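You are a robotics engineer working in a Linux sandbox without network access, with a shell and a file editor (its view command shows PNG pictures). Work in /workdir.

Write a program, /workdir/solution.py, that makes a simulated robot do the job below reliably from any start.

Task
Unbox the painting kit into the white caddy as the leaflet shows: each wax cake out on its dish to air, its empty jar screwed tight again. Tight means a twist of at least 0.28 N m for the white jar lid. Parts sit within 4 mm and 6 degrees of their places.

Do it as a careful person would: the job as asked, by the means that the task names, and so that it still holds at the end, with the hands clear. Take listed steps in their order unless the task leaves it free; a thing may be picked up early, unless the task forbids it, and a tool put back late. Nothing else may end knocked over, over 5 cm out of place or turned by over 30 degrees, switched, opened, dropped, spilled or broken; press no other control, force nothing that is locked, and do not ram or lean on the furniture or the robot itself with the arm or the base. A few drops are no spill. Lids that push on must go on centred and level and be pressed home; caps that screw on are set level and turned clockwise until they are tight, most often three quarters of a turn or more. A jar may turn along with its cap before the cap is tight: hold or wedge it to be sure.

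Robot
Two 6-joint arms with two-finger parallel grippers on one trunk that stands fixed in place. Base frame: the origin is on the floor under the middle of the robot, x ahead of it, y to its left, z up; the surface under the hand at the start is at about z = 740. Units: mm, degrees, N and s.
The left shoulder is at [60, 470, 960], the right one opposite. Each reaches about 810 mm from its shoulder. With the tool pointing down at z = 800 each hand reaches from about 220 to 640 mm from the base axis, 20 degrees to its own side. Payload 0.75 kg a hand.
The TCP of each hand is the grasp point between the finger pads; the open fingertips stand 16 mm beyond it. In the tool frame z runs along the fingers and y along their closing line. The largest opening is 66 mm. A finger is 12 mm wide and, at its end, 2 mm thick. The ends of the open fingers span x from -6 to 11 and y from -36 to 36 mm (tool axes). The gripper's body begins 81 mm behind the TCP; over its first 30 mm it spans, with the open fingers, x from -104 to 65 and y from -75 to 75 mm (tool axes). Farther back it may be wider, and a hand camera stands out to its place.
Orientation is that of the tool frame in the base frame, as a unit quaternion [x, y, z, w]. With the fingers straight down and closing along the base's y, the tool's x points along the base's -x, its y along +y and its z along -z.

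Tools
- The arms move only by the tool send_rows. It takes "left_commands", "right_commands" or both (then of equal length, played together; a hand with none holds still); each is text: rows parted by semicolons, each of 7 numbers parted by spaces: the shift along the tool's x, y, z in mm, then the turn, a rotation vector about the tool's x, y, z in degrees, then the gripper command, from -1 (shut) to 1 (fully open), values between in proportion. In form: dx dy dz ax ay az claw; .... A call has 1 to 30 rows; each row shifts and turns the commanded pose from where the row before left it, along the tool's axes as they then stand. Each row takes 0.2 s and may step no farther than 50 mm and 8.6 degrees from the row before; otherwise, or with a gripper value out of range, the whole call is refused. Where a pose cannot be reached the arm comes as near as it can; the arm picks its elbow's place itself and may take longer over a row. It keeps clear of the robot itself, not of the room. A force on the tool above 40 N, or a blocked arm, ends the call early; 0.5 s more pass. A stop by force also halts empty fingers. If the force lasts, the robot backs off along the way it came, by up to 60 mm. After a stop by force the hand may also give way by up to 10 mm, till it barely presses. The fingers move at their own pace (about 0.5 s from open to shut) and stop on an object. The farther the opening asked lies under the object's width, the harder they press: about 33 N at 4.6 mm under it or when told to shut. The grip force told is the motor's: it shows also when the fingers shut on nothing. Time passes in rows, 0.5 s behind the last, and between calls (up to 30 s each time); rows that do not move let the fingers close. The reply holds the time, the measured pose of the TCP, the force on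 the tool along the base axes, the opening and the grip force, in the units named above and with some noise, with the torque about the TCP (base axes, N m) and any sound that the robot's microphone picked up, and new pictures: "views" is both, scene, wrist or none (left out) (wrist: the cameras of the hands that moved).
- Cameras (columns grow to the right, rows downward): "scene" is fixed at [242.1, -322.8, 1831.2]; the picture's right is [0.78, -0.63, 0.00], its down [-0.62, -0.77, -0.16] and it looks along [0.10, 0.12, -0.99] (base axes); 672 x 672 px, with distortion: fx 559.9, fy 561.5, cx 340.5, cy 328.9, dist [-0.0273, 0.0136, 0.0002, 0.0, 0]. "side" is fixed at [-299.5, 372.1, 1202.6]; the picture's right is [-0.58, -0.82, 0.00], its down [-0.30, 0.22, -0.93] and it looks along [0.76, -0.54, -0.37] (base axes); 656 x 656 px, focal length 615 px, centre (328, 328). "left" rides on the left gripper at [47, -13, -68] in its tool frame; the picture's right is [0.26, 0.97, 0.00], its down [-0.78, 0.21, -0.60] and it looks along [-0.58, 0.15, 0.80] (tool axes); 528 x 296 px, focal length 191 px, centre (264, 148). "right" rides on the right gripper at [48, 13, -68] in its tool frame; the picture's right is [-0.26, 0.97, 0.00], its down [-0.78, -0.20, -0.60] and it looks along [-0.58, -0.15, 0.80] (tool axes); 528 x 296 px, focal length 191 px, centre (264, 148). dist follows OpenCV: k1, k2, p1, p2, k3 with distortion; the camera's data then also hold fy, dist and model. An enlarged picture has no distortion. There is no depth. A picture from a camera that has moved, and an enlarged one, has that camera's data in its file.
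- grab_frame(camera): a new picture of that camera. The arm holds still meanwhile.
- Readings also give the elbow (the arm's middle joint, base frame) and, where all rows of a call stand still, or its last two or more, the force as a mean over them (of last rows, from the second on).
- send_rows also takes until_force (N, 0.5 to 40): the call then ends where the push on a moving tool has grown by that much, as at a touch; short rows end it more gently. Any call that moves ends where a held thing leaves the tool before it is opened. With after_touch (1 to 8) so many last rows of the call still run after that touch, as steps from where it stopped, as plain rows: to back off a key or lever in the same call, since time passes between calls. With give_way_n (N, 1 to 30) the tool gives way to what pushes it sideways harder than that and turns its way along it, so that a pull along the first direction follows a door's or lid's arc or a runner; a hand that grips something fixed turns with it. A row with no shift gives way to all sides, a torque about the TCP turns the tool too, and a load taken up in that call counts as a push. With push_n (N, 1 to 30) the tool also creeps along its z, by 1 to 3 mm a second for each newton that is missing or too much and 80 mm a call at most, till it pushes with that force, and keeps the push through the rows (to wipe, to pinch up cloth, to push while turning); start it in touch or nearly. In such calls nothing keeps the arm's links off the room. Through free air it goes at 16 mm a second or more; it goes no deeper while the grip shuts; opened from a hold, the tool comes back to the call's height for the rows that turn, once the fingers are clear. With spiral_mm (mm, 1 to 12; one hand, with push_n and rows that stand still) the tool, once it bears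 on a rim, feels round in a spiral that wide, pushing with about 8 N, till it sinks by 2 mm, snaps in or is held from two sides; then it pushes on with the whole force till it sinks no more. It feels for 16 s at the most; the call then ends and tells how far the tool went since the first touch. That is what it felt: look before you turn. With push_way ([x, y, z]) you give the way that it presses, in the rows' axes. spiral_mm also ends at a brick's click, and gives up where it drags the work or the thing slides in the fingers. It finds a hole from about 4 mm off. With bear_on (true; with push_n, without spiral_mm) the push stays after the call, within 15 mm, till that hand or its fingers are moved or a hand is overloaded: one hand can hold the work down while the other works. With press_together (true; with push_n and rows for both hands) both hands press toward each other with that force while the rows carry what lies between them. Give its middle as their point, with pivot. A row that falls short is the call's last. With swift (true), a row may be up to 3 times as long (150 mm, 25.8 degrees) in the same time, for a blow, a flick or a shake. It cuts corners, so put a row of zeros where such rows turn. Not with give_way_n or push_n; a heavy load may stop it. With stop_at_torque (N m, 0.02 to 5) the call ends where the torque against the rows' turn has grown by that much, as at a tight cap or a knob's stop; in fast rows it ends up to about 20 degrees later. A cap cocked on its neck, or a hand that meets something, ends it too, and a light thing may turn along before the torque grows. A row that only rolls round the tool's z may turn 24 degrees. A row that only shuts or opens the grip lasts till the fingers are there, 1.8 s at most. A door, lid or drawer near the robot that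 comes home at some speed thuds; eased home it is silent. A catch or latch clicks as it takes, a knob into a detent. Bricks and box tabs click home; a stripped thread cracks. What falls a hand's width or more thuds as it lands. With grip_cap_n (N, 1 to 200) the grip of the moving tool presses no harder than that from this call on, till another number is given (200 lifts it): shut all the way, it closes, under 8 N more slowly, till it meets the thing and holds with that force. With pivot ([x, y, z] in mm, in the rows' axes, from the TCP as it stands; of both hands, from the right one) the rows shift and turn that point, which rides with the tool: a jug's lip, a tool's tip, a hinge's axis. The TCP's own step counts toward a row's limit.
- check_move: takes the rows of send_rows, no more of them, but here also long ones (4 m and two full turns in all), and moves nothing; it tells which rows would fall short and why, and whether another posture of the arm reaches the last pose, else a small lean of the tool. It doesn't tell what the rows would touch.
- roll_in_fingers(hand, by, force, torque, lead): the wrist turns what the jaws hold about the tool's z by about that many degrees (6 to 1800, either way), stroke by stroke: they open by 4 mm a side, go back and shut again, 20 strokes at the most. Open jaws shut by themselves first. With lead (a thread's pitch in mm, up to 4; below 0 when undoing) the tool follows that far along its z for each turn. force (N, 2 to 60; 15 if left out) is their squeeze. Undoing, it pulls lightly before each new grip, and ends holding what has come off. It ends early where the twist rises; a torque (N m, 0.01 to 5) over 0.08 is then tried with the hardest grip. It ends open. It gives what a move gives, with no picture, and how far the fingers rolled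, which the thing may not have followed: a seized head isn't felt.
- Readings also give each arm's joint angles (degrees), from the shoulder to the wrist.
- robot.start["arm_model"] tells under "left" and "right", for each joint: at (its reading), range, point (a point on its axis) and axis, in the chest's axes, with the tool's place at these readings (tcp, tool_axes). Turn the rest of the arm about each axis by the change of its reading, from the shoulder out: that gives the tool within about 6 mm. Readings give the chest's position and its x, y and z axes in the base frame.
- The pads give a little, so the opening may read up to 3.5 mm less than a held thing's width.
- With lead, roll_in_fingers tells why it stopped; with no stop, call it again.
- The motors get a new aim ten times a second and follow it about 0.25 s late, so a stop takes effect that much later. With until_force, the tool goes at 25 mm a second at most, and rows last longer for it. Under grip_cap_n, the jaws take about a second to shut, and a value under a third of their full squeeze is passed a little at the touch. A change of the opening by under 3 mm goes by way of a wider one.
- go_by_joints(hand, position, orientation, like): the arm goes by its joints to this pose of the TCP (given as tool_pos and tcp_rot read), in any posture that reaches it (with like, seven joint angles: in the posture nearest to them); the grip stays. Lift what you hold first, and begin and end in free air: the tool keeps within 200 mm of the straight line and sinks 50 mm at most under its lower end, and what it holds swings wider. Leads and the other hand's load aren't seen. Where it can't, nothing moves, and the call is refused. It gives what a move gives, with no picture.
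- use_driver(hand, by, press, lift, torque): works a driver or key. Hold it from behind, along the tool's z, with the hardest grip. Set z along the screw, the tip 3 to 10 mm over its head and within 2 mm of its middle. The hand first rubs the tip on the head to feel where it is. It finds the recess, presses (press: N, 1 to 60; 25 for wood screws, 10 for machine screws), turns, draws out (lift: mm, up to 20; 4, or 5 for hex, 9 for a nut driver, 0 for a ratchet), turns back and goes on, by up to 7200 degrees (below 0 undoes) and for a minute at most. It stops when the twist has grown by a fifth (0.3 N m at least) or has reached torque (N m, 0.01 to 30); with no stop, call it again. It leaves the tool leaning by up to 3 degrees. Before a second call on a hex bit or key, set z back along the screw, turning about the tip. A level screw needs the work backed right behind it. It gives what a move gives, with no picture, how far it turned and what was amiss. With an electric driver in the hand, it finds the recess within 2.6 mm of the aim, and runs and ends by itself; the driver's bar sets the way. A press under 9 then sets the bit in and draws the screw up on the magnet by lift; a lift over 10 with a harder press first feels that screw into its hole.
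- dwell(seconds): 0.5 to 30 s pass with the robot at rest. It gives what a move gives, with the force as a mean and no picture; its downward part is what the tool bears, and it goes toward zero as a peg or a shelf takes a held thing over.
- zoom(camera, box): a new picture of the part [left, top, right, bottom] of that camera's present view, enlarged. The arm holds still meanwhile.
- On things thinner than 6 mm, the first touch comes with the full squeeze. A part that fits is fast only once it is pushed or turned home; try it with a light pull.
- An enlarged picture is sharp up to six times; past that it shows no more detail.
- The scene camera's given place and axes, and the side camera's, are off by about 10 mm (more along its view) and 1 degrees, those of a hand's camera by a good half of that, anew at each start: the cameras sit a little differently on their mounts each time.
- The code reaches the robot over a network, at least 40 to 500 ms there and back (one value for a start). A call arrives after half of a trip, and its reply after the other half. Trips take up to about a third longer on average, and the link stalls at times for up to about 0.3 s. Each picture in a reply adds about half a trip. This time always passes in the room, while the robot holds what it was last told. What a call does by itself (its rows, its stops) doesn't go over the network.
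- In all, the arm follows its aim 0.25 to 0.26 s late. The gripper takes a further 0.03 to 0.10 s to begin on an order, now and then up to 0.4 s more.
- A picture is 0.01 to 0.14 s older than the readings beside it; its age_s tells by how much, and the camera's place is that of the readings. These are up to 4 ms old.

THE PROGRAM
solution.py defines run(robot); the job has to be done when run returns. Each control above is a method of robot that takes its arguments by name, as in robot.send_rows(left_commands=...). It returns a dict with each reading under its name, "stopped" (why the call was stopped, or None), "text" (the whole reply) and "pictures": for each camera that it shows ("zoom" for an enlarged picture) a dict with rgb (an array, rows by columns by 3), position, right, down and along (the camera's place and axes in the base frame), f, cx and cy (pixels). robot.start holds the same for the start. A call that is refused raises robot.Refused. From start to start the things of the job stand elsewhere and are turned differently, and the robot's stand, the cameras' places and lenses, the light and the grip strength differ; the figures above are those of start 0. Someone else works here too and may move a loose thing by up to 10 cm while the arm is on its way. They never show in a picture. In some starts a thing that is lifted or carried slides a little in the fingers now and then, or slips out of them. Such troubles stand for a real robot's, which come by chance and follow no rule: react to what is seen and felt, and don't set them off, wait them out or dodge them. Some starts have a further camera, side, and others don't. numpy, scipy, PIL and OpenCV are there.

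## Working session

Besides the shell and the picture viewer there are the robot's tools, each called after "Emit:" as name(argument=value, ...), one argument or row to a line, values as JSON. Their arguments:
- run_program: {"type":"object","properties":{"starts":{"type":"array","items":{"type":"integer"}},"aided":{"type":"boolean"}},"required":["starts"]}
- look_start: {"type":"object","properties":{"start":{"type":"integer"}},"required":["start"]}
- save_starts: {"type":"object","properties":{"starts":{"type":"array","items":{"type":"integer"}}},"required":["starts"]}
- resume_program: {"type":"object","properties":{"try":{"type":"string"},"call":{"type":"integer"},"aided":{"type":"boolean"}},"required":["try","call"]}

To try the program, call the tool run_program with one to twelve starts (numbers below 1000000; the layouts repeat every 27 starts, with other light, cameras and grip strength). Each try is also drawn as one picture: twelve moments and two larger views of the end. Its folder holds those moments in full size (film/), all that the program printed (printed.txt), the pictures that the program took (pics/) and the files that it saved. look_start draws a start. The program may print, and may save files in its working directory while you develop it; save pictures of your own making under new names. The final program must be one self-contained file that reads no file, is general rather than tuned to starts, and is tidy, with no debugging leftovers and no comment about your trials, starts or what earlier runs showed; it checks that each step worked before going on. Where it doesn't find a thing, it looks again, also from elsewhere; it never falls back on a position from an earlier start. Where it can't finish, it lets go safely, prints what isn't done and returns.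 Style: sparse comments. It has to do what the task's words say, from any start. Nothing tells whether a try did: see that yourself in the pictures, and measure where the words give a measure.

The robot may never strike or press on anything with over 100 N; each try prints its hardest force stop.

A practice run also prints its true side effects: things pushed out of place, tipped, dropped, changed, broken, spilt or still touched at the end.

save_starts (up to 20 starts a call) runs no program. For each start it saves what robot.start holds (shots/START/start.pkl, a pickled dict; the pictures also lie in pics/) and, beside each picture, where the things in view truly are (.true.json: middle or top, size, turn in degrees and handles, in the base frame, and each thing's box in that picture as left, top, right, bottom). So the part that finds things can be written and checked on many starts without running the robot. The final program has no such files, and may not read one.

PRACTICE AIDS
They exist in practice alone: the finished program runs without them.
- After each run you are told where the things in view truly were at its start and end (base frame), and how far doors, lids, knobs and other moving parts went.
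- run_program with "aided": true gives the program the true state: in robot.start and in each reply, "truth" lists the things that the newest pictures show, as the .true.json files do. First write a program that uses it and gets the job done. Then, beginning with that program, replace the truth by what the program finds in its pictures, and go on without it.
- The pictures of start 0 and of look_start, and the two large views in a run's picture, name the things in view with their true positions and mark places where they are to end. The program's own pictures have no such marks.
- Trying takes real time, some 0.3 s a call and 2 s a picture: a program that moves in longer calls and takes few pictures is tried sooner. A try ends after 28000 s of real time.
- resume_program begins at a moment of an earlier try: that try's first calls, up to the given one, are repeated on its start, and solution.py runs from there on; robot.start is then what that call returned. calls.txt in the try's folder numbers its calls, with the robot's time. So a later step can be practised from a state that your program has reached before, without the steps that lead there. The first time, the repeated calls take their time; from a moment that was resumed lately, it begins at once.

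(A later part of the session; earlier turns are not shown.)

Emit:
run_program(
  starts=[29,27,30,32],
  aided=true,
)

```text
start 29: the program ran to its end; ended at 1874 s after 1195 calls; force stops 0; side effects: none; picture: runs/022_start29/film.png
truly, at the start (base frame, mm): wax jar middle [321.0, 178.0, 767.0], turned 61.0 degrees; pink wax cake middle [315.0, 275.0, 758.0], turned -90.0 degrees; lilac sorting tray middle [415.0, 168.0, 761.0], turned 90.0 degrees; pink placing pen middle [377.0, -283.0, 778.0], turned 90.0 degrees; pink drill tube middle [545.0, -215.0, 776.0], turned 161.0 degrees; wax jar middle [291.0, 36.0, 763.0], turned -109.0 degrees; blue wax cake middle [320.0, 178.0, 762.0], turned -18.0 degrees; lilac sorting tray middle [492.0, 243.0, 761.0], turned 78.0 degrees; blue placing pen middle [377.0, -393.0, 778.0], turned 90.0 degrees; blue drill tube middle [569.0, -342.0, 767.0], turned -141.0 degrees; guarded tweezers middle [377.0, -337.0, 774.0], turned 90.0 degrees; white jar lid middle [321.0, 178.0, 778.0], turned 61.0 degrees; white jar lid middle [291.0, 36.0, 774.0], turned -109.0 degrees; white desk caddy middle [420.0, -55.0, 775.0], turned -90.0 degrees; purple kit carton middle [395.0, 227.0, 759.0], turned -90.0 degrees; unboxing project board middle [395.0, -55.0, 744.0], turned -90.0 degrees
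truly, at the end (base frame, mm): wax jar middle [359.0, -161.0, 771.0], turned 55.0 degrees; pink wax cake middle [359.0, -18.0, 766.0], turned 142.0 degrees; lilac sorting tray middle [418.0, -116.0, 768.0], turned 90.0 degrees; pink placing pen middle [485.0, -3.0, 817.0], turned -107.0 degrees; pink drill tube middle [485.0, 50.0, 803.0], turned 121.0 degrees; wax jar middle [359.0, 50.0, 771.0], turned -67.0 degrees; blue wax cake middle [359.0, -92.0, 766.0], turned 2.0 degrees; lilac sorting tray middle [418.0, 8.0, 768.0], turned 90.0 degrees; blue placing pen middle [484.0, -107.0, 817.0], turned -136.0 degrees; blue drill tube middle [484.0, -160.0, 803.0], turned -105.0 degrees; guarded tweezers middle [485.0, -54.0, 817.0], turned -90.0 degrees; white jar lid middle [359.0, -161.0, 782.0], turned 62.0 degrees; white jar lid middle [359.0, 50.0, 782.0], turned -67.0 degrees; purple kit carton middle [395.0, 227.0, 759.0], turned -90.0 degrees; upturned carton top middle [394.0, -340.0, 763.0], turned -89.0 degrees; unboxing project board middle [395.0, -55.0, 744.0], turned -90.0 degrees
Not done: pink pen, blue pen

start 27: the program ran to its end; ended at 1748 s after 1057 calls; force stops 0; side effects: none; picture: runs/022_start27/film.png
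truly, at the start (base frame, mm): wax jar middle [391.0, 209.0, 767.0], turned -45.0 degrees; pink wax cake middle [365.0, 175.0, 758.0], turned -90.0 degrees; lilac sorting tray middle [423.0, 80.0, 761.0], turned -116.0 degrees; pink placing pen middle [427.0, -382.0, 778.0], turned 90.0 degrees; pink drill tube middle [551.0, -584.0, 767.0], turned 128.0 degrees; wax jar middle [339.0, 264.0, 754.0], turned -142.0 degrees; blue wax cake middle [365.0, 79.0, 758.0], turned -90.0 degrees; lilac sorting tray middle [521.0, 135.0, 761.0], turned -79.0 degrees; blue placing pen middle [427.0, -492.0, 778.0], turned 90.0 degrees; blue drill tube middle [478.0, -346.0, 780.0], turned 7.0 degrees; guarded tweezers middle [427.0, -437.0, 774.0], turned 90.0 degrees; white jar lid middle [391.0, 209.0, 778.0], turned -45.0 degrees; white jar lid middle [339.0, 264.0, 765.0], turned -142.0 degrees; purple kit carton middle [445.0, 127.0, 759.0], turned -90.0 degrees; unboxing project board middle [445.0, -155.0, 744.0], turned -90.0 degrees; white desk caddy middle [470.0, -155.0, 775.0], turned -90.0 degrees
truly, at the end (base frame, mm): wax jar middle [410.0, -50.0, 771.0], turned 144.0 degrees; pink wax cake middle [408.0, -118.0, 766.0], turned 144.0 degrees; lilac sorting tray middle [470.0, -216.0, 768.0], turned -90.0 degrees; pink placing pen middle [640.0, -149.0, 746.0], turned -166.0 degrees; pink drill tube middle [535.0, -49.0, 803.0], turned -71.0 degrees; wax jar middle [410.0, -259.0, 771.0], turned -80.0 degrees; blue wax cake middle [408.0, -191.0, 766.0], turned 65.0 degrees; lilac sorting tray middle [468.0, -94.0, 768.0], turned 90.0 degrees; blue placing pen middle [536.0, -207.0, 817.0], turned -75.0 degrees; blue drill tube middle [535.0, -260.0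, 803.0], turned 148.0 degrees; guarded tweezers middle [535.0, -155.0, 817.0], turned -89.0 degrees; white jar lid middle [410.0, -50.0, 782.0], turned 144.0 degrees; white jar lid middle [410.0, -259.0, 782.0], turned -80.0 degrees
Not done: pink pen

start 30: the program ran to its end; ended at 1465 s after 936 calls; force stops 0; side effects: none; picture: runs/022_start30/film.png
truly, at the start (base frame, mm): wax jar middle [290.0, 34.0, 763.0], turned 143.0 degrees; pink wax cake middle [316.0, 276.0, 758.0], turned -95.0 degrees; lilac sorting tray middle [401.0, 227.0, 761.0], turned -90.0 degrees; pink placing pen middle [377.0, -283.0, 778.0], turned 90.0 degrees; pink drill tube middle [553.0, -431.0, 776.0], turned 84.0 degrees; wax jar middle [340.0, 254.0, 773.0], turned -126.0 degrees; blue wax cake middle [315.0, 179.0, 758.0], turned -90.0 degrees; lilac sorting tray middle [480.0, 227.0, 761.0], turned -90.0 degrees; blue placing pen middle [377.0, -393.0, 778.0], turned 90.0 degrees; blue drill tube middle [383.0, -429.0, 780.0], turned -61.0 degrees; guarded tweezers middle [377.0, -337.0, 774.0], turned 90.0 degrees; white jar lid middle [290.0, 34.0, 774.0], turned 143.0 degrees; white jar lid middle [345.0, 244.0, 775.0], turned -126.0 degrees; purple kit carton middle [395.0, 227.0, 759.0], turned -90.0 degrees; white desk caddy middle [420.0, -55.0, 775.0], turned -90.0 degrees; unboxing project board middle [395.0, -55.0, 744.0], turned -90.0 degrees
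truly, at the end (base frame, mm): wax jar middle [359.0, 50.0, 771.0], turned -123.0 degrees; pink wax cake middle [359.0, -18.0, 766.0], turned 99.0 degrees; lilac sorting tray middle [419.0, -118.0, 768.0], turned 90.0 degrees; pink placing pen middle [486.0, -3.0, 817.0], turned -110.0 degrees; pink drill tube middle [484.0, 49.0, 803.0], turned 59.0 degrees; wax jar middle [359.0, -160.0, 771.0], turned -93.0 degrees; blue wax cake middle [358.0, -92.0, 766.0], turned 143.0 degrees; lilac sorting tray middle [418.0, 8.0, 768.0], turned -90.0 degrees; blue placing pen middle [486.0, -107.0, 817.0], turned -133.0 degrees; blue drill tube middle [484.0, -160.0, 803.0], turned -97.0 degrees; guarded tweezers middle [485.0, -54.0, 817.0], turned -90.0 degrees; white jar lid middle [359.0, 50.0, 782.0], turned -123.0 degrees; white jar lid middle [359.0, -160.0, 782.0], turned -93.0 degrees; purple kit carton middle [395.0, 227.0, 759.0], turned -90.0 degrees; upturned carton top middle [395.0, -338.0, 763.0], turned -90.0 degrees; unboxing project board middle [395.0, -55.0, 744.0], turned -90.0 degrees
Not done: pink tube, blue pen

start 32: the program ran to its end; ended at 857 s after 573 calls; force stops 0; side effects: none; picture: runs/022_start32/film.png
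truly, at the start (base frame, mm): wax jar middle [358.0, 312.0, 767.0], turned 38.0 degrees; pink wax cake middle [365.0, 275.0, 758.0], turned -90.0 degrees; lilac sorting tray middle [424.0, 254.0, 761.0], turned 88.0 degrees; pink placing pen middle [427.0, -283.0, 778.0], turned 90.0 degrees; pink drill tube middle [567.0, -361.0, 780.0], turned 124.0 degrees; wax jar middle [315.0, 18.0, 763.0], turned 150.0 degrees; blue wax cake middle [365.0, 179.0, 758.0], turned -90.0 degrees; lilac sorting tray middle [525.0, 155.0, 761.0], turned -168.0 degrees; blue placing pen middle [427.0, -393.0, 778.0], turned 90.0 degrees; blue drill tube middle [640.0, -363.0, 752.0], turned -91.0 degrees; guarded tweezers middle [427.0, -337.0, 774.0], turned 90.0 degrees; white jar lid middle [358.0, 312.0, 778.0], turned 38.0 degrees; white jar lid middle [315.0, 18.0, 774.0], turned 150.0 degrees; upturned carton top middle [445.0, -337.0, 763.0], turned -90.0 degrees; purple kit carton middle [445.0, 227.0, 759.0], turned -90.0 degrees; white desk caddy middle [470.0, -55.0, 775.0], turned -90.0 degrees
truly, at the end (base frame, mm): wax jar middle [395.0, 58.0, 771.0], turned -134.0 degrees; pink wax cake middle [398.0, -10.0, 766.0], turned 69.0 degrees; lilac sorting tray middle [458.0, 18.0, 768.0], turned -86.0 degrees; pink placing pen middle [524.0, 13.0, 817.0], turned -81.0 degrees; pink drill tube middle [522.0, 65.0, 803.0], turned -36.0 degrees; wax jar middle [408.0, -153.0, 771.0], turned -137.0 degrees; blue wax cake middle [405.0, -83.0, 766.0], turned 66.0 degrees; lilac sorting tray middle [464.0, -106.0, 768.0], turned 93.0 degrees; blue placing pen middle [530.0, -92.0, 817.0], turned -129.0 degrees; blue drill tube middle [533.0, -145.0, 803.0], turned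 75.0 degrees; guarded tweezers middle [527.0, -41.0, 817.0], turned -87.0 degrees; white jar lid middle [395.0, 58.0, 782.0], turned -134.0 degrees; white jar lid middle [408.0, -153.0, 782.0], turned -137.0 degrees
All parts are in the caddy, and both lids are tight.
```

```bash
cd /workdir; for s in 29 27; do echo "== $s"; grep "^TRANSFER\|^TROUBLE\|=>\|^   !\|CRASH\|^END\|^SURVEY" runs/022_start$s/out.txt | sed 's/ q \[.*//' | cut -c1-150 | head -70; done
```

```text
== 29
SURVEY 11 t 6.2 C [420. -55.   0.] []
TRANSFER 11 t 6.2 real 66 pink wax cake left 12 12 [-104.93  330.13  758.  ] -> [-61.  36. 766.] final 0+0
  => placed [0.82 0.14 0.06]
SURVEY 45 t 76.3 C [420. -55.   0.] []
TRANSFER 76 t 140.9 real 222 jar left 12 12 [-128.89   91.07  764.49] -> [-110.   337.   768.5]  0+0
  => down [0.71 0.19 0.01]
SURVEY 129 t 219.0 C [420. -55.   0.] []
TRANSFER 129 t 219.0 real 354 jar left 12 12 [-99.05 233.33 768.49] -> [-137.    30.   764.5]  0+0
SURVEY 182 t 355.0 C [420. -55.   0.] []
TROUBLE 206 Trouble the lid's thread did not catch
TROUBLE 221 Trouble the lid's thread did not catch
TROUBLE 235 Trouble the lid's thread did not catch
   ! 268 send_rows ['stopped in row 16 (right hand): the torque grew by the amount asked; the commanded pose is now the measured one']
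  => down [206.25   3.81   0.13]
SURVEY 319 t 620.4 C [420. -55.   0.] []
TRANSFER 319 t 620.4 real 1034 blue wax cake right 12 12 [-134.27   54.11  754.  ] -> [-61. -36. 766.] final 0+0
  => placed [1.24 0.12 0.04]
TRANSFER 343 t 651.9 real 1070 jar left 12 12 [-110.58  337.41  768.69] -> [-61.  105.  772.5] final 0+0
  => placed [0.58 0.24 0.08]
TRANSFER 369 t 689.0 real 1119 jar left 40 40 [-100.1   232.94  768.31] -> [ -61.  -105.   772.5] final 0+1
  => placed [1.28 0.01 0.03]
TRANSFER 415 t 743.8 real 1209 lilac tray left -0 0 [ 71.86 297.92 761.03] -> [ -1.  62. 768.] final 0+2
  => placed [1.11 0.08 0.06]
TRANSFER 442 t 776.0 real 1254 lilac tray left 15 15 [ -4.99 223.07 761.02] -> [-137.   30.  757.]  0+0
  => down [2.2  0.26 0.21]
TRANSFER 468 t 808.8 real 1302 lilac tray right -0 0 [-137.08   32.2   757.26] -> [ -1. -62. 768.] final 0+0
  => placed [1.6  0.28 0.24]
TRANSFER 499 t 850.4 real 1357 pink tube right 40 40 [ 124.95 -159.9   776.  ] -> [ 65. 105. 803.] final 0+0
TROUBLE 611 Trouble the pink tube does not go into its place
SURVEY 632 t 984.1 C [420. -55.   0.] []
TRANSFER 632 t 984.1 real 1576 pink tube right 40 40 [-137.28 -124.91  775.98] -> [ 65. 105. 803.] final 0+0
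  => down [ 6.62 22.42  2.26]
TRANSFER 655 t 1021.9 real 1627 pink tube left 26 24 [ 68.43  99.4  825.42] -> [ 65. 105. 803.] final 0+0
TROUBLE 659 Replan the pink tube is not where it was thought to be
TRANSFER 659 t 1038.1 real 1644 pink tube left 24 24 [ 71.32 107.33 827.99] -> [ 65. 105. 803.] final 0+0
TROUBLE 663 Replan the pink tube is not where it was thought to be
TRANSFER 663 t 1053.9 real 1660 pink tube left 24 24 [ 73.5  102.37 827.99] -> [ 65. 105. 803.] final 0+0
TROUBLE 670 Replan the pink tube is not where it was thought to be
TRANSFER 670 t 1061.0 real 1669 pink tube left 19 46 [ 72.77 112.29 828.67] -> [ 65. 105. 803.] final 0+0
TROUBLE 672 Replan the pink tube is not where it was thought to be
TRANSFER 672 t 1064.0 real 1674 pink tube left 16 40 [ 69.51 107.99 830.76] -> [ 65. 105. 803.] final 1+0
TROUBLE 677 Replan the pink tube is not where it was thought to be
TRANSFER 677 t 1069.6 real 1681 pink tube left 20 40 [ 76.08 106.33 829.68] -> [ 65. 105. 803.] final 1+0
TROUBLE 679 Replan the pink tube is not where it was thought to be
TRANSFER 679 t 1072.3 real 1685 pink tube left 16 40 [ 64.84 104.41 830.41] -> [ 65. 105. 803.] final 1+0
TROUBLE 688 Replan the pink tube is not where it was thought to be
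TRANSFER 688 t 1081.5 real 1696 pink tube left 20 32 [ 73.54  99.85 828.32] -> [ 65. 105. 803.] final 1+0
TROUBLE 690 Replan the pink tube is not where it was thought to be
TRANSFER 690 t 1084.2 real 1702 pink tube left 18 32 [ 59.34  95.51 829.13] -> [ 65. 105. 803.] final 0+0
TROUBLE 692 Replan the pink tube is not where it was thought to be
TRANSFER 692 t 1088.6 real 1707 pink tube left 23 40 [ 61.38  97.27 831.82] -> [ 65. 105. 803.] final 0+0
TROUBLE 696 Replan the pink tube is not where it was thought to be
TRANSFER 696 t 1104.2 real 1724 blue tube right 12 12 [ 149.08 -286.94  766.99] -> [  65. -105.  803.] final 0+0
  => placed [0.79 0.05 0.04]
TRANSFER 725 t 1143.3 real 1777 pink pen right -24 68 [ -43.25 -227.64  777.4 ] -> [ 65.  52. 817.] final 3+2
TROUBLE 870 Trouble the pink pen does not go into its place
TROUBLE 870 Trouble there is no room to set the pink pen down
TROUBLE 870 Trouble there is no room to set the pink pen down
TROUBLE 870 Trouble there is no room to set the pink pen down
   ! 871 send_rows ["stopped in row 16 (right hand): the force on the tool changed by as much as was asked; the commanded pose now lies on the row's l
SURVEY 882 t 1301.1 C [420. -55.   0.] [('right carton', array([ -24.9 , -284.16,    0.  ]))]
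SURVEY 889 t 1301.1 C [420. -55.   0.] [('right carton', array([ -24.9 , -284.16,    0.  ]))]
TRANSFER 898 t 1327.9 real 2065 pink pen left -31 60 [ 57.7    6.05 807.41] -> [ 65.  52. 817.] final 7+1
TROUBLE 900 Trouble the pink pen is not to be seen
SURVEY 910 t 1357.0 C [420. -55.   0.] [('right carton', array([ -24.9 , -284.16,    0.  ]))]
SURVEY 917 t 1357.0 C [420. -55.   0.] [('right carton', array([ -24.9 , -284.16,    0.  ]))]
TRANSFER 941 t 1419.6 real 2181 blue pen right -29 68 [ -43.25 -337.77  777.4 ] -> [ 65. -52. 817.] final 5+2
TROUBLE 955 Trouble the caddy is not where it was
TROUBLE 955 Trouble there is no room to set the blue pen down
TROUBLE 955 Trouble there is no room to set the blue pen down
== 27
SURVEY 13 t 6.4 C [ 470. -155.    0.] []
TRANSFER 13 t 6.4 real 68 pink wax cake left 34 34 [-104.99  330.01  758.  ] -> [-61.  36. 766.] final 0+2
  => placed [0.89 0.06 0.01]
TRANSFER 43 t 80.6 real 149 blue wax cake right 24 24 [-104.97  234.1   757.99] -> [-61. -36. 766.] final 1+0
  => placed [1.18 0.   0.01]
TRANSFER 70 t 135.3 real 218 jar left 24 24 [-79.08 363.76 768.5 ] -> [-61.  105.  772.5] final 0+0
  => placed [0.33 0.1  0.  ]
TRANSFER 116 t 217.7 real 355 jar left 11 12 [-130.83  418.45  756.38] -> [-137.   120.   764.5]  0+0
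TROUBLE 119 Replan the jar is not where it was thought to be
TRANSFER 119 t 231.7 real 375 jar left 15 12 [-131.1   419.2   756.65] -> [-137.   120.   764.5]  0+0
  => down [0.88 0.31 0.06]
TRANSFER 156 t 301.1 real 492 jar right 12 12 [-136.33  120.55  764.19] -> [ -61.  -105.   772.5] final 0+0
  => placed [1.16 0.25 0.06]
TRANSFER 179 t 344.3 real 559 lilac tray left 15 15 [-47.02 235.14 761.02] -> [-137.   90.  757.]  0+0
  => down [0.68 0.03 0.13]
TRANSFER 200 t 381.1 real 603 lilac tray right 0 0 [-136.89   90.68  756.97] -> [ -1. -62. 768.] final 0+0
TROUBLE 204 Replan the lilac tray is not where it was thought to be
TRANSFER 204 t 395.8 real 616 lilac tray right 0 0 [-149.35   53.49  757.  ] -> [ -1. -62. 768.] final 0+0
TROUBLE 206 Replan the lilac tray is not where it was thought to be
TRANSFER 206 t 402.5 real 624 lilac tray right 0 0 [-129.37   33.74  756.89] -> [ -1. -62. 768.] final 0+0
  => placed [0.34 0.22 0.15]
TRANSFER 228 t 434.7 real 662 lilac tray left -15 -15 [ 51.07 290.03 761.  ] -> [-137.   90.  757.]  1+2
  => down [0.13 0.11 0.23]
TRANSFER 249 t 469.6 real 703 lilac tray right -0 0 [-137.05   89.87  757.11] -> [ -1.  62. 768.] final 0+0
  => placed [1.26 0.03 0.05]
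TRANSFER 270 t 507.7 real 748 pink tube right 32 32 [  80.94 -428.96  766.99] -> [ 65. 105. 803.] final 0+0
  => down [ 5.59 16.04  7.14]
TRANSFER 330 t 582.6 real 842 pink tube right 39 32 [ 68.43 100.8  819.04] -> [ 65. 105. 803.] final 0+0
TROUBLE 332 Replan the pink tube is not where it was thought to be
TRANSFER 332 t 585.4 real 845 pink tube right 45 32 [ 60.97 106.22 826.97] -> [ 65. 105. 803.] final 0+0
TROUBLE 336 Replan the pink tube is not where it was thought to be
TRANSFER 336 t 602.0 real 859 pink tube right 40 24 [ 73.4  103.05 830.34] -> [ 65. 105. 803.] final 0+1
TROUBLE 338 Replan the pink tube is not where it was thought to be
TRANSFER 338 t 605.7 real 862 pink tube right 32 32 [ 68.88  96.98 827.99] -> [ 65. 105. 803.] final 0+0
TROUBLE 346 Replan the pink tube is not where it was thought to be
TRANSFER 346 t 627.9 real 879 pink tube right 26 40 [ 57.59 103.55 822.41] -> [ 65. 105. 803.] final 1+0
TROUBLE 348 Replan the pink tube is not where it was thought to be
TRANSFER 348 t 631.5 real 884 pink tube right 23 46 [ 56.63 101.94 814.14] -> [ 65. 105. 803.] final 1+0
TROUBLE 350 Replan the pink tube is not where it was thought to be
TRANSFER 350 t 635.4 real 889 pink tube right 22 40 [ 58.1  105.15 806.7 ] -> [ 65. 105. 803.] final 1+0
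TROUBLE 355 Replan the pink tube is not where it was thought to be
TRANSFER 355 t 642.5 real 896 pink tube right 25 40 [ 58.99 105.75 804.12] -> [ 65. 105. 803.] final 0+0
TROUBLE 455 Trouble the pink tube does not go into its place
SURVEY 476 t 785.6 C [ 470. -155.    0.] [('left carton', array([-25.01, 282.83,   0.  ]))]
TRANSFER 476 t 785.6 real 1107 pink tube right 32 32 [-138.05  -93.87  775.96] -> [ 65. 105. 803.] final 0+0
  => down [ 5.92 15.35  5.81]
TRANSFER 501 t 826.4 real 1162 pink tube right 37 32 [ 67.95 100.05 818.35] -> [ 65. 105. 803.] final 0+0
TROUBLE 503 Replan the pink tube is not where it was thought to be
TRANSFER 503 t 829.0 real 1165 pink tube right 38 32 [ 66.52 100.48 821.54] -> [ 65. 105. 803.] final 0+0
TROUBLE 508 Replan the pink tube is not where it was thought to be
TRANSFER 508 t 835.2 real 1174 blue tube right 12 12 [   8.   -190.88  780.  ] -> [  65. -105.  803.] final 0+0
  => placed [0.76 0.02 0.04]
TRANSFER 532 t 875.6 real 1227 pink pen right -24 68 [ -43.04 -227.38  777.4 ] -> [ 65.  52. 817.] final 4+2
TROUBLE 547 Trouble the caddy is not where it was
TROUBLE 547 Trouble there is no room to set the pink pen down
TROUBLE 547 Trouble there is no room to set the pink pen down
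TROUBLE 547 Trouble there is no room to set the pink pen down
   ! 548 send_rows ["stopped in row 12 (right hand): the force on the tool changed by as much as was asked; the commanded pose now lies on the row's l
SURVEY 563 t 927.1 C [ 470. -155.    0.] [('left carton', array([-25.01, 282.83,   0.  ])), ('right carton', array([ -25.54, -282.67,    0.  ]))]
TROUBLE 566 Trouble there is no way to take the pink pen to its place
SURVEY 579 t 954.3 C [ 470. -155.    0.] [('left carton', array([-25.01, 282.83,   0.  ])), ('right carton', array([ -25.54, -282.67,    0.  ]))]
TROUBLE 582 Trouble there is no way to take the pink pen to its place
SURVEY 595 t 979.3 C [ 470. -155.    0.] [('left carton', array([-25.01, 282.83,   0.  ])), ('right carton', array([ -25.54, -282.67,    0.  ]))]
TROUBLE 598 Trouble there is no way to take the pink pen to its place
SURVEY 611 t 1004.4 C [ 470. -155.    0.] [('left carton', array([-25.01, 282.83,   0.  ])), ('right carton', array([ -25.54, -282.67,    0.  ]))]
TRANSFER 611 t 1004.4 real 1419 blue pen right -29 68 [ -43.09 -337.49  777.4 ] -> [ 65. -52. 817.] final 5+2
TROUBLE 624 Trouble the caddy is not where it was
TROUBLE 624 Trouble there is no room to set the blue pen down
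TROUBLE 624 Trouble there is no room to set the blue pen down
TROUBLE 624 Trouble there is no room to set the blue pen down
```

```bash
cd /workdir; awk '/^TRANSFER 499/,/^TRANSFER 659/' runs/022_start29/out.txt | grep -v "^     " | cut -c1-420 | head -60
```

```text
TRANSFER 499 t 850.4 real 1357 pink tube right 40 40 [ 124.95 -159.9   776.  ] -> [ 65. 105. 803.] final 0+0 q [14. 52. 68. 43. 69. 70.] [ 46.  51.  63.  28.  32. 136.]
  look 502 right  [-0.17  0.15  0.64  0.1  -0.1   0.01] F [-1.8 -0.6  0.8]
  seek pink tube q 0.96 shown 1.00 tint 0.99 [ 125.26 -159.82  776.12] tilt 0.0 err [0.26 0.18 0.12] true tilt 0 yaw 161.0 
  settle [-0.68 -1.44 -0.21] -> [ 0.11 -1.05  0.19  0.22  0.24 -0.09] 0.8 in 1 F [ 0.5 -0.3  0.3]
  settle [ 0.09 -0.12  2.02] -> [-1.14  0.52  1.6  -0.42 -0.    0.39] 0.8 in 1 F [2.  1.1 0.7]
  look 507 right  [-0.05 -0.19 -0.15 -0.05 -0.06  0.06] F [2.  1.1 0.7]
  seek pink tube q 0.95 shown 0.90 tint 1.00 [ 125.06 -159.77  776.08] tilt 0.0 err [0.06 0.23 0.08] true tilt 0 yaw 161.0 
  settle [-1.3   0.77  1.71] -> [ 0.2   0.64  0.51 -0.29 -0.12 -0.1 ] 0.6 in 1 F [ 5.7  2.1 -3.2]
  grip 509 (0, 20) 23.9 18.7 F [ 5.8  1.5 -0.4]
  look 512 right  [-0.14 -0.   -0.   -0.04 -0.01 -0.  ] F [-5.  -5.5  1.1]
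  hold q 0.83 shown 0.55 d [ 0.13 -0.02  0.06 -0.02 -0.03 -0.02] w 23.9 [ 64.23 104.01 846.91] tilt 0.6 err [ 0.23  0.01 -0.09] true tilt 0 yaw 127.0
  look 514 right  [ 0.19  0.19  0.14  0.01 -0.02 -0.03] F [0.3 0.3 1.5]
  hold q 0.67 shown 0.55 d [ 0.02 -0.01  0.02 -0.01 -0.   -0.01] w 23.9 [ 65.55 105.58 836.02] tilt 0.1 err [-0.45  0.58  0.02] true tilt 0 yaw 127.0
  ease False (24.7, 0.45) (0.3 0.4 32.6 F0) (0.1 1.5 32.3 F2) (1.0 0.2 31.1 F2) (1.0 -0.4 29.0 F1) (-0.5 0.1 28.2 F1) (-0.9 -0.5 25.4 F2) (0.9 0.0 24.5 F1) (2.1 1.2 24.6 F3) (2.3 1.7 24.6 F5) (2.3 1.5 24.6 F4) (1.9 0.7 24.4 F5) (-1.4 -1.2 21.7 F-2) (-1.3 -0.8 20.2 F2) (-0.3 -0.5 18.8 F1) (0.2 -0.3 17.9 F1) (0.2 -0.0 17.9 F2) (0.1 0.4 17.6 F1) (0.4 1.2 17.7 F2)
  look 534 right  [-0.15 -0.05 -0.14 -0.06 -0.02  0.01] F [0.  0.8 1.3]
  hold q 0.89 shown 0.58 d [-1.61 -0.06 -1.24 -0.07 -5.2  -0.08] w 23.9 [ 65.1  104.06 836.28] tilt 5.0 err [-0.9  -1.94  0.28] true tilt 0 yaw 128.0
  ease False (24.7, 0.45) (-0.5 -3.1 33.2 F0) (0.2 -0.9 30.8 F2) (-0.2 -0.8 25.5 F1) (0.6 -0.2 25.0 F1) (1.2 0.5 24.4 F3) (1.6 1.2 24.1 F5) (1.1 0.3 23.8 F4) (1.0 0.1 23.8 F4) (0.9 -0.1 23.8 F5) (0.5 -0.5 23.9 F4) (-0.5 -0.5 23.2 F4) (-0.4 -0.4 23.4 F1) (-0.3 -0.3 23.5 F1)
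  look 549 right  [ 0.06  0.14  0.08 -0.    0.02 -0.01] F [-0.8 -0.2  1.3]
  hold q 0.76 shown 0.58 d [-0.06 -0.01 -0.15 -0.01  0.03 -0.02] w 23.9 [ 65.25 106.84 837.44] tilt 0.6 err [-0.75 -2.16 -0.56] true tilt 6 yaw 128.0
  ease False (24.7, 0.45) (0.9 3.2 34.1 F0) (-0.2 1.1 28.9 F2) (-1.0 0.7 27.9 F0) (0.5 -0.4 27.4 F1) (-1.8 0.3 25.7 F0) (1.5 1.0 27.5 F0) (1.7 1.5 27.5 F1) (-0.1 -0.8 23.4 F-0) (0.3 -0.5 23.8 F1) (-0.8 2.0 25.4 F0) (-0.5 1.6 24.9 F0) (-0.3 0.7 24.3 F0) (-0.2 -0.2 23.4 F1) (-0.1 -0.2 23.3 F1) (0.1 -0.2 23.4 F2) (-0.0 -0.1 23.3 F1)
  look 567 right  [-0.02 -0.18 -0.05 -0.04 -0.01  0.02] F [-5.4 -4.5  1.4]
  hold q 0.79 shown 0.58 d [-0.04 -0.02 -0.12 -0.02  0.02 -0.02] w 23.9 [ 65.18 104.11 832.18] tilt 0.4 err [-0.82 -1.89 -0.82] true tilt 5 yaw 128.0
  ease False (24.7, 0.45) (-0.4 -2.1 28.9 F0) (1.3 0.6 31.0 F2) (1.0 0.1 29.2 F1) (0.7 -0.3 28.3 F0) (-0.4 -0.2 27.8 F1) (-1.1 -0.3 26.6 F1) (1.2 2.0 28.9 F2) (0.4 1.9 27.7 F0) (0.6 -0.0 26.4 F-1) (0.3 -0.6 25.7 F1) (0.8 -1.1 25.5 F0) (-0.3 1.1 26.7 F1) (-0.0 -0.6 25.1 F0) (0.1 -1.2 24.7 F2) (-0.8 -0.1 24.9 F0) (1.5 2.0 28.6 F-0)
  look 585 right  [-0.1   0.04  0.18  0.01  0.02 -0.02] F [ 4.8  4.  -1. ]
  hold q 0.81 shown 0.59 d [ 0.09 -0.01 -0.03 -0.01 -0.01 -0.01] w 23.9 [ 67.12 105.66 840.58] tilt 0.3 err [-0.88 -2.34 -0.42] true tilt 6 yaw 128.0
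  ease False (24.7, 0.45) (3.3 3.4 37.1 F0) (1.6 0.7 31.6 F-0) (-0.2 -0.5 27.7 F-0) (-0.2 -0.1 27.6 F-1) (-0.7 0.8 27.7 F2) (-1.0 1.4 27.9 F1) (-0.1 0.2 27.9 F0) (0.2 0.0 27.9 F1) (0.5 -1.8 26.0 F1) (0.7 0.8 26.7 F1) (-0.6 0.2 23.9 F2) (-0.4 0.2 23.5 F1)
  look 599 right  [ 0.25 -0.01  0.01 -0.01 -0.01 -0.04] F [1.6 0.6 2.1]
  hold q 0.83 shown 0.59 d [ 0.07  0.01 -0.04  0.01 -0.01  0.01] w 23.9 [ 64.61 104.8  836.97] tilt 0.1 err [-1.39 -2.2  -0.03] true tilt 6 yaw 128.0
  ease False (24.7, 0.45) (-1.7 -2.8 33.7 F0) (-0.0 -2.2 30.6 F2) (0.4 0.9 28.5 F1) (-0.1 0.2 25.6 F2) (-0.2 0.1 24.4 F4) (-0.0 0.1 24.4 F4) (0.1 0.2 24.5 F3) (0.1 0.2 24.4 F5) (0.1 0.3 24.4 F4) (0.1 0.4 24.4 F6) (0.2 0.3 24.2 F8) (0.3 0.3 24.3 F7)
TROUBLE 611 Trouble the pink tube does not go into its place
  look 614 right  [-0.14 -0.34 -0.08 -0.12 -0.01 -0.12] F [-0.7 -1.   1.6]
  hold q 0.84 shown 0.60 d [-0.02 -0.01 -0.11 -0.01  0.03 -0.01] w 23.9 [-139.81 -119.34  800.58] tilt 0.9 err [ 1.19  2.66 -0.42] true tilt 6 yaw -37.0
  look 616 right  [ 0.15  0.21 -0.15  0.05  0.02  0.02] F [-0.7 -0.1  1.4]
  hold q 0.78 shown 0.62 d [ 0.03  0.   -0.1   0.    0.02  0.  ] w 23.9 [-138.86 -119.17  781.4 ] tilt 0.8 err [0.14 1.83 0.4 ] true tilt 5 yaw -37.0
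  ease True (-0.3, 2.0) (-2.4 0.7 5.3 F0) (-0.7 1.1 3.9 F-0) (-0.2 0.6 3.0 F1) (0.2 0.7 2.3 F2) (0.3 0.3 1.0 F2) (0.4 0.2 0.6 F5)
  grip 622 (36.9,) 36.9 0.0 F [-0.4  0.1  0.6]
  look 624 right  [-0.35 -0.19 -0.04 -0.02 -0.06  0.05] F [ 0.7  1.8 -2.7]
  seek pink tube q 0.85 shown 1.00 tint 1.00 [-137.28 -124.91  775.98] tilt 0.0 err [ 0.72  0.09 -0.02] true tilt 0 yaw -36.0 
SURVEY 632 t 984.1 C [420. -55.   0.] []
TRANSFER 632 t 984.1 real 1576 pink tube right 40 40 [-137.28 -124.91  775.98] -> [ 65. 105. 803.] final 0+0 q [ 63.  42.  87. -20.  87. -23.] [ 46.  51.  63.  28.  32. 136.]
  look 634 right  [-0.05 -0.   -0.14 -0.01 -0.04  0.08] F [-2.6 -4.1  1.1]
  seek pink tube q 0.96 shown 1.00 tint 1.00 [-137.43 -124.75  776.01] tilt 0.0 err [0.57 0.25 0.01] true tilt 0 yaw -36.0 
  settle [ 0.41 -0.66 -0.12] -> [ 0.41 -0.66 -0.12 -0.14 -0.19 -0.01] 0.6 in 0 F [0.5 1.4 2.1]
  settle [0.9  1.09 1.04] -> [ 0.9   1.09  1.04 -0.1  -0.17  0.02] 0.7 in 0 F [-0.1 -1.   1.8]
  look 637 right  [-0.09  0.06 -0.02 -0.    0.01 -0.08] F [-0.1 -1.   1.8]
  seek pink tube q 0.95 shown 0.90 tint 1.00 [-137.47 -124.76  775.97] tilt 0.0 err [ 0.53  0.24 -0.03] true tilt 0 yaw -36.0 
  settle [0.96 1.02 1.01] -> [ 0.25 -0.17  0.01 -0.16 -0.04  0.18] 0.3 in 3 F [1.2 2.3 1.3]
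  grip 641 (0, 20) 23.9 17.1 F [2.6 4.3 4.7]
  look 645 right  [-0.17  0.23 -0.12 -0.04 -0.02 -0.06] F [-1.6 -1.   0.8]
  hold q 0.84 shown 0.57 d [-0.03 -0.   -0.02 -0.    0.   -0.  ] w 23.9 [ 64.99 104.75 855.02] tilt 0.2 err [-0.01 -0.25  0.02] true tilt 0 yaw 121.0
  look 647 right  [ 0.04 -0.13 -0.   -0.   -0.01  0.  ] F [1.9 0.7 2.1]
  hold q 0.84 shown 0.57 d [-0.09 -0.01  0.03 -0.02 -0.   -0.02] w 24.1 [ 63.19 103.2  832.7 ] tilt 0.5 err [ 0.19  0.2  -0.3 ] true tilt 0 yaw 121.0
  ease True (24.7, 0.45) (-2.0 -1.8 29.4 F0) (-1.6 -2.1 24.6 F2) (-0.2 -1.1 20.7 F0) (-0.6 -0.8 12.1 F2) (-0.6 -1.2 5.3 F1) (-0.3 -0.9 -0.2 F2)
  grip 653 (37,) 37.1 0.1 F [-0.2  0.2  1.6]
  look 655 right  [ 0.15 -0.1   0.21  0.    0.   -0.02] F [-0.3 -0.4 -2.7]
  seek pink tube q 0.86 shown 1.00 tint 0.95 [ 68.43  99.4  825.42] tilt 2.3 err [ 3.43 -5.6  22.42] true tilt 0 yaw 121.0 LEANS
  => down [ 6.62 22.42  2.26]
TRANSFER 655 t 1021.9 real 1627 pink tube left 26 24 [ 68.43  99.4  825.42] -> [ 65. 105. 803.] final 0+0 q [  51.   42.   71.  -22.   47. -137.] [  50.   43.   72.  -19.   45. -143.]
  look 659 left  [-0.1   0.2  -0.33 -0.1  -0.03  0.04] F [-4.3  4.5  0.3]
  seek pink tube q 0.79 shown 0.80 tint 0.92 [ 71.32 107.33 827.99] tilt 0.0 err [ 6.32  2.33 24.99] true tilt 0 yaw 121.0 
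```

```bash
cd /workdir; awk '/^TRANSFER 270/,/^TRANSFER 332/' runs/022_start27/out.txt | grep -v "^     " | cut -c1-420 | head -40; cat tmp/rv.py
```

```text
TRANSFER 270 t 507.7 real 748 pink tube right 32 32 [  80.94 -428.96  766.99] -> [ 65. 105. 803.] final 0+0 q [ -0.  50.  68. -32.  76. -55.] [  46.   46.   68.  -23.   38. -137.]
  look 273 right  [-0.38  1.92 -0.34  0.19  0.07 -0.1 ] F [ 0.2 -0.6  1. ]
  seek pink tube q 0.96 shown 1.00 tint 1.00 [  80.7  -426.98  766.9 ] tilt 0.1 err [-0.3   2.02 -0.1 ] true tilt 0 yaw 128.0 
  settle [ 0.84 -0.07 -0.28] -> [ 0.84 -0.07 -0.28 -0.14  0.07  0.05] 0.7 in 0 F [1.  0.5 1.5]
  settle [ 1.61 -3.29  1.58] -> [-0.13 -0.37  0.69  0.02 -0.09 -0.09] 0.3 in 1 F [-4.  -0.2  1.4]
  look 277 right NOT FIXED [0. 0. 0. 0. 0. 0.] F [-4.  -0.2  1.4]
  seek pink tube q 0.96 shown 0.95 tint 1.00 [  80.6  -427.06  766.56] tilt 0.1 err [-0.4   1.94 -0.44] true tilt 0 yaw 128.0 
  settle [-0.22 -0.47  0.36] -> [-0.22 -0.47  0.36  0.06 -0.06 -0.09] 0.5 in 0 F [-4.  -0.2  1.4]
  grip 278 (0, 20) 24.2 18.8 F [-4.5 -0.7  0.2]
  look 281 right  [-0.05 -0.38 -0.58 -0.24  0.01  0.01] F [-4.8 -3.8  0.1]
  hold q 0.69 shown 0.57 d [ 0.02 -0.03  0.15 -0.04 -0.02 -0.03] w 23.8 [ 64.22 105.72 848.55] tilt 0.7 err [ 0.22 -0.28 -0.45] true tilt 1 yaw -101.0
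  look 283 right  [-0.11 -0.03 -0.2  -0.07  0.01  0.07] F [0.9 0.8 2.5]
  hold q 0.84 shown 0.57 d [-0.04 -0.    0.08 -0.01 -0.01 -0.01] w 23.8 [ 66.54 106.01 836.44] tilt 0.1 err [ 0.54  0.01 -0.56] true tilt 0 yaw -101.0
  ease False (24.7, 0.45) (1.7 1.0 33.3 F0) (2.7 3.0 33.2 F2) (-0.3 0.6 27.7 F0) (-0.2 0.5 26.7 F1) (0.4 -0.2 25.7 F1) (0.3 -0.5 25.4 F0) (0.3 -0.7 25.3 F1) (0.1 -0.6 24.9 F0) (0.1 -0.5 24.8 F1) (0.1 -0.4 24.7 F1) (-0.5 -0.9 23.6 F1) (-0.5 0.2 23.1 F0)
  look 297 right  [-0.22 -0.31 -0.56 -0.12  0.02 -0.01] F [ 4.3  5.2 -1.6]
  hold q 0.80 shown 0.57 d [-0.11 -0.01  0.01 -0.02  0.01 -0.01] w 23.8 [ 65.98 106.09 838.15] tilt 0.2 err [-0.02  0.09  0.15] true tilt 1 yaw -101.0
  ease False (24.7, 0.45) (1.2 1.6 35.4 F0) (1.8 1.0 32.7 F1) (1.5 0.4 30.9 F1) (0.2 -0.4 29.0 F0) (-0.5 0.1 28.4 F2) (-0.7 -0.6 26.3 F0) (0.4 2.5 27.9 F2) (1.0 2.1 26.4 F1) (-0.2 0.2 24.1 F1) (0.0 -0.2 24.1 F1) (0.0 -0.4 23.9 F0) (-0.1 -0.9 23.1 F2) (-0.4 -0.6 23.0 F1) (0.8 0.7 23.9 F0) (1.3 0.8 23.5 F6) (1.2 0.8 23.6 F4)
  look 315 right  [-0.09 -0.08 -0.67 -0.11  0.03 -0.04] F [0.9 1.9 1.3]
  hold q 0.84 shown 0.57 d [-0.07 -0.02  0.03 -0.03  0.01 -0.02] w 23.8 [ 65.42 105.27 835.71] tilt 0.1 err [-0.58 -0.73 -0.29] true tilt 1 yaw -101.0
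  ease True (24.7, 0.45) (1.9 0.9 33.1 F0) (1.5 0.5 29.2 F1) (0.5 -0.5 25.9 F2) (-0.5 0.1 25.8 F2) (-0.3 1.4 25.9 F2) (0.6 0.2 24.8 F1) (0.5 0.1 24.4 F2) (-0.7 -0.7 21.9 F1) (-0.1 -0.5 18.8 F2) (-0.2 -0.9 14.3 F2) (-0.6 0.2 9.2 F1) (-0.3 -0.3 4.3 F2) (0.3 0.1 1.1 F2)
  grip 328 (37,) 37.1 0.0 F [1.7 1.7 1.5]
  look 330 right  [ 0.14  0.09  0.58  0.03 -0.04 -0.  ] F [ 0.8  0.2 -4. ]
  seek pink tube q 0.82 shown 0.98 tint 1.00 [ 68.43 100.8  819.04] tilt 7.1 err [ 2.43 -4.2  16.04] true tilt 0 yaw -101.0 LEANS
  => down [ 5.59 16.04  7.14]
TRANSFER 330 t 582.6 real 842 pink tube right 39 32 [ 68.43 100.8  819.04] -> [ 65. 105. 803.] final 0+0 q [  48.   44.   73.  -39.   36. -120.] [  46.   46.   68.  -23.   38. -137.]
  look 332 right  [ 0.11  0.24 -0.06  0.01 -0.03  0.04] F [ 5.7  7.3 -2. ]
  seek pink tube q 0.86 shown 1.00 tint 0.91 [ 60.97 106.22 826.97] tilt 13.8 err [-5.03  1.22 23.97] true tilt 0 yaw -101.0 LEANS
TROUBLE 332 Replan the pink tube is not where it was thought to be
TRANSFER 332 t 585.4 real 845 pink tube right 45 32 [ 60.97 106.22 826.97] -> [ 65. 105. 803.] final 0+0 q [ 30.  48.  67.  50.  49. 104.] [  46.   46.   68.  -23.   38. -137.]
# replay helpers: log(d), view_at(L,n) -> (view, inv)
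exec(open('/workdir/tmp/lib.py').read())
class Fake:
    def __init__(s): s.start=pickle.load(open('/workdir/shots/0/start.pkl','rb'))
def log(d): return pickle.load(open(glob.glob('/workdir/runs/'+d+'*')[0]+'/log.pkl','rb'))
def view_at(L,n):
    e=L[n-1]; v=View(list(e['r']['pictures'].values())[0],e['gain']); v.pose=Pose(*e['cam']); v.tool=Pose(*e['tool']); v.hidden=finger_mask(v,v.tool,e['width'])
    rig=Rig(Fake()); inv=Inventory(rig)
    for t,(p,l) in zip(inv.things,e['things']): t.pose=p and Pose(*p); t.level=l
    for k,p in e['site'].items(): rig.site.poses[k]=Pose(*p)
    return v,inv,e
def overlay(L,n,k=2,site=False):
    v,inv,e=view_at(L,n); im=draw(v,np.zeros((0,3)),k=k)
    for i,p in e.get('sights',[]):
        p=Pose(*p); th=inv.things[i]; draw(v,th.outline(p.inv()(v.pose.p)).moved(p),k=k,im=im)
    if site: ed=inv.rig.site.edges(v); draw(v,ed,k=k,im=im,ok=np.zeros(len(ed),bool))
    cv2.putText(im,str(n),(5,20),0,0.7,(255,255,0),2)
    return im
if __name__=='__main__' and len(sys.argv)>2 and sys.argv[0].endswith('rv.py'):
    ims=[]
    for a in sys.argv[1:]:
        if 'start' in a: L=log(a)
        else: ims.append(overlay(L,int(a.rstrip('s')),1.5 if len(sys.argv)<7 else 1,a.endswith('s')))
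    mont(ims,2 if len(ims)<5 else 3,'/workdir/tmp/m.png')
```

```bash
cd /workdir; python3 tmp/rv.py 022_start29 655 647 022_start27 330 547s && echo ok
```

```text
ok
```

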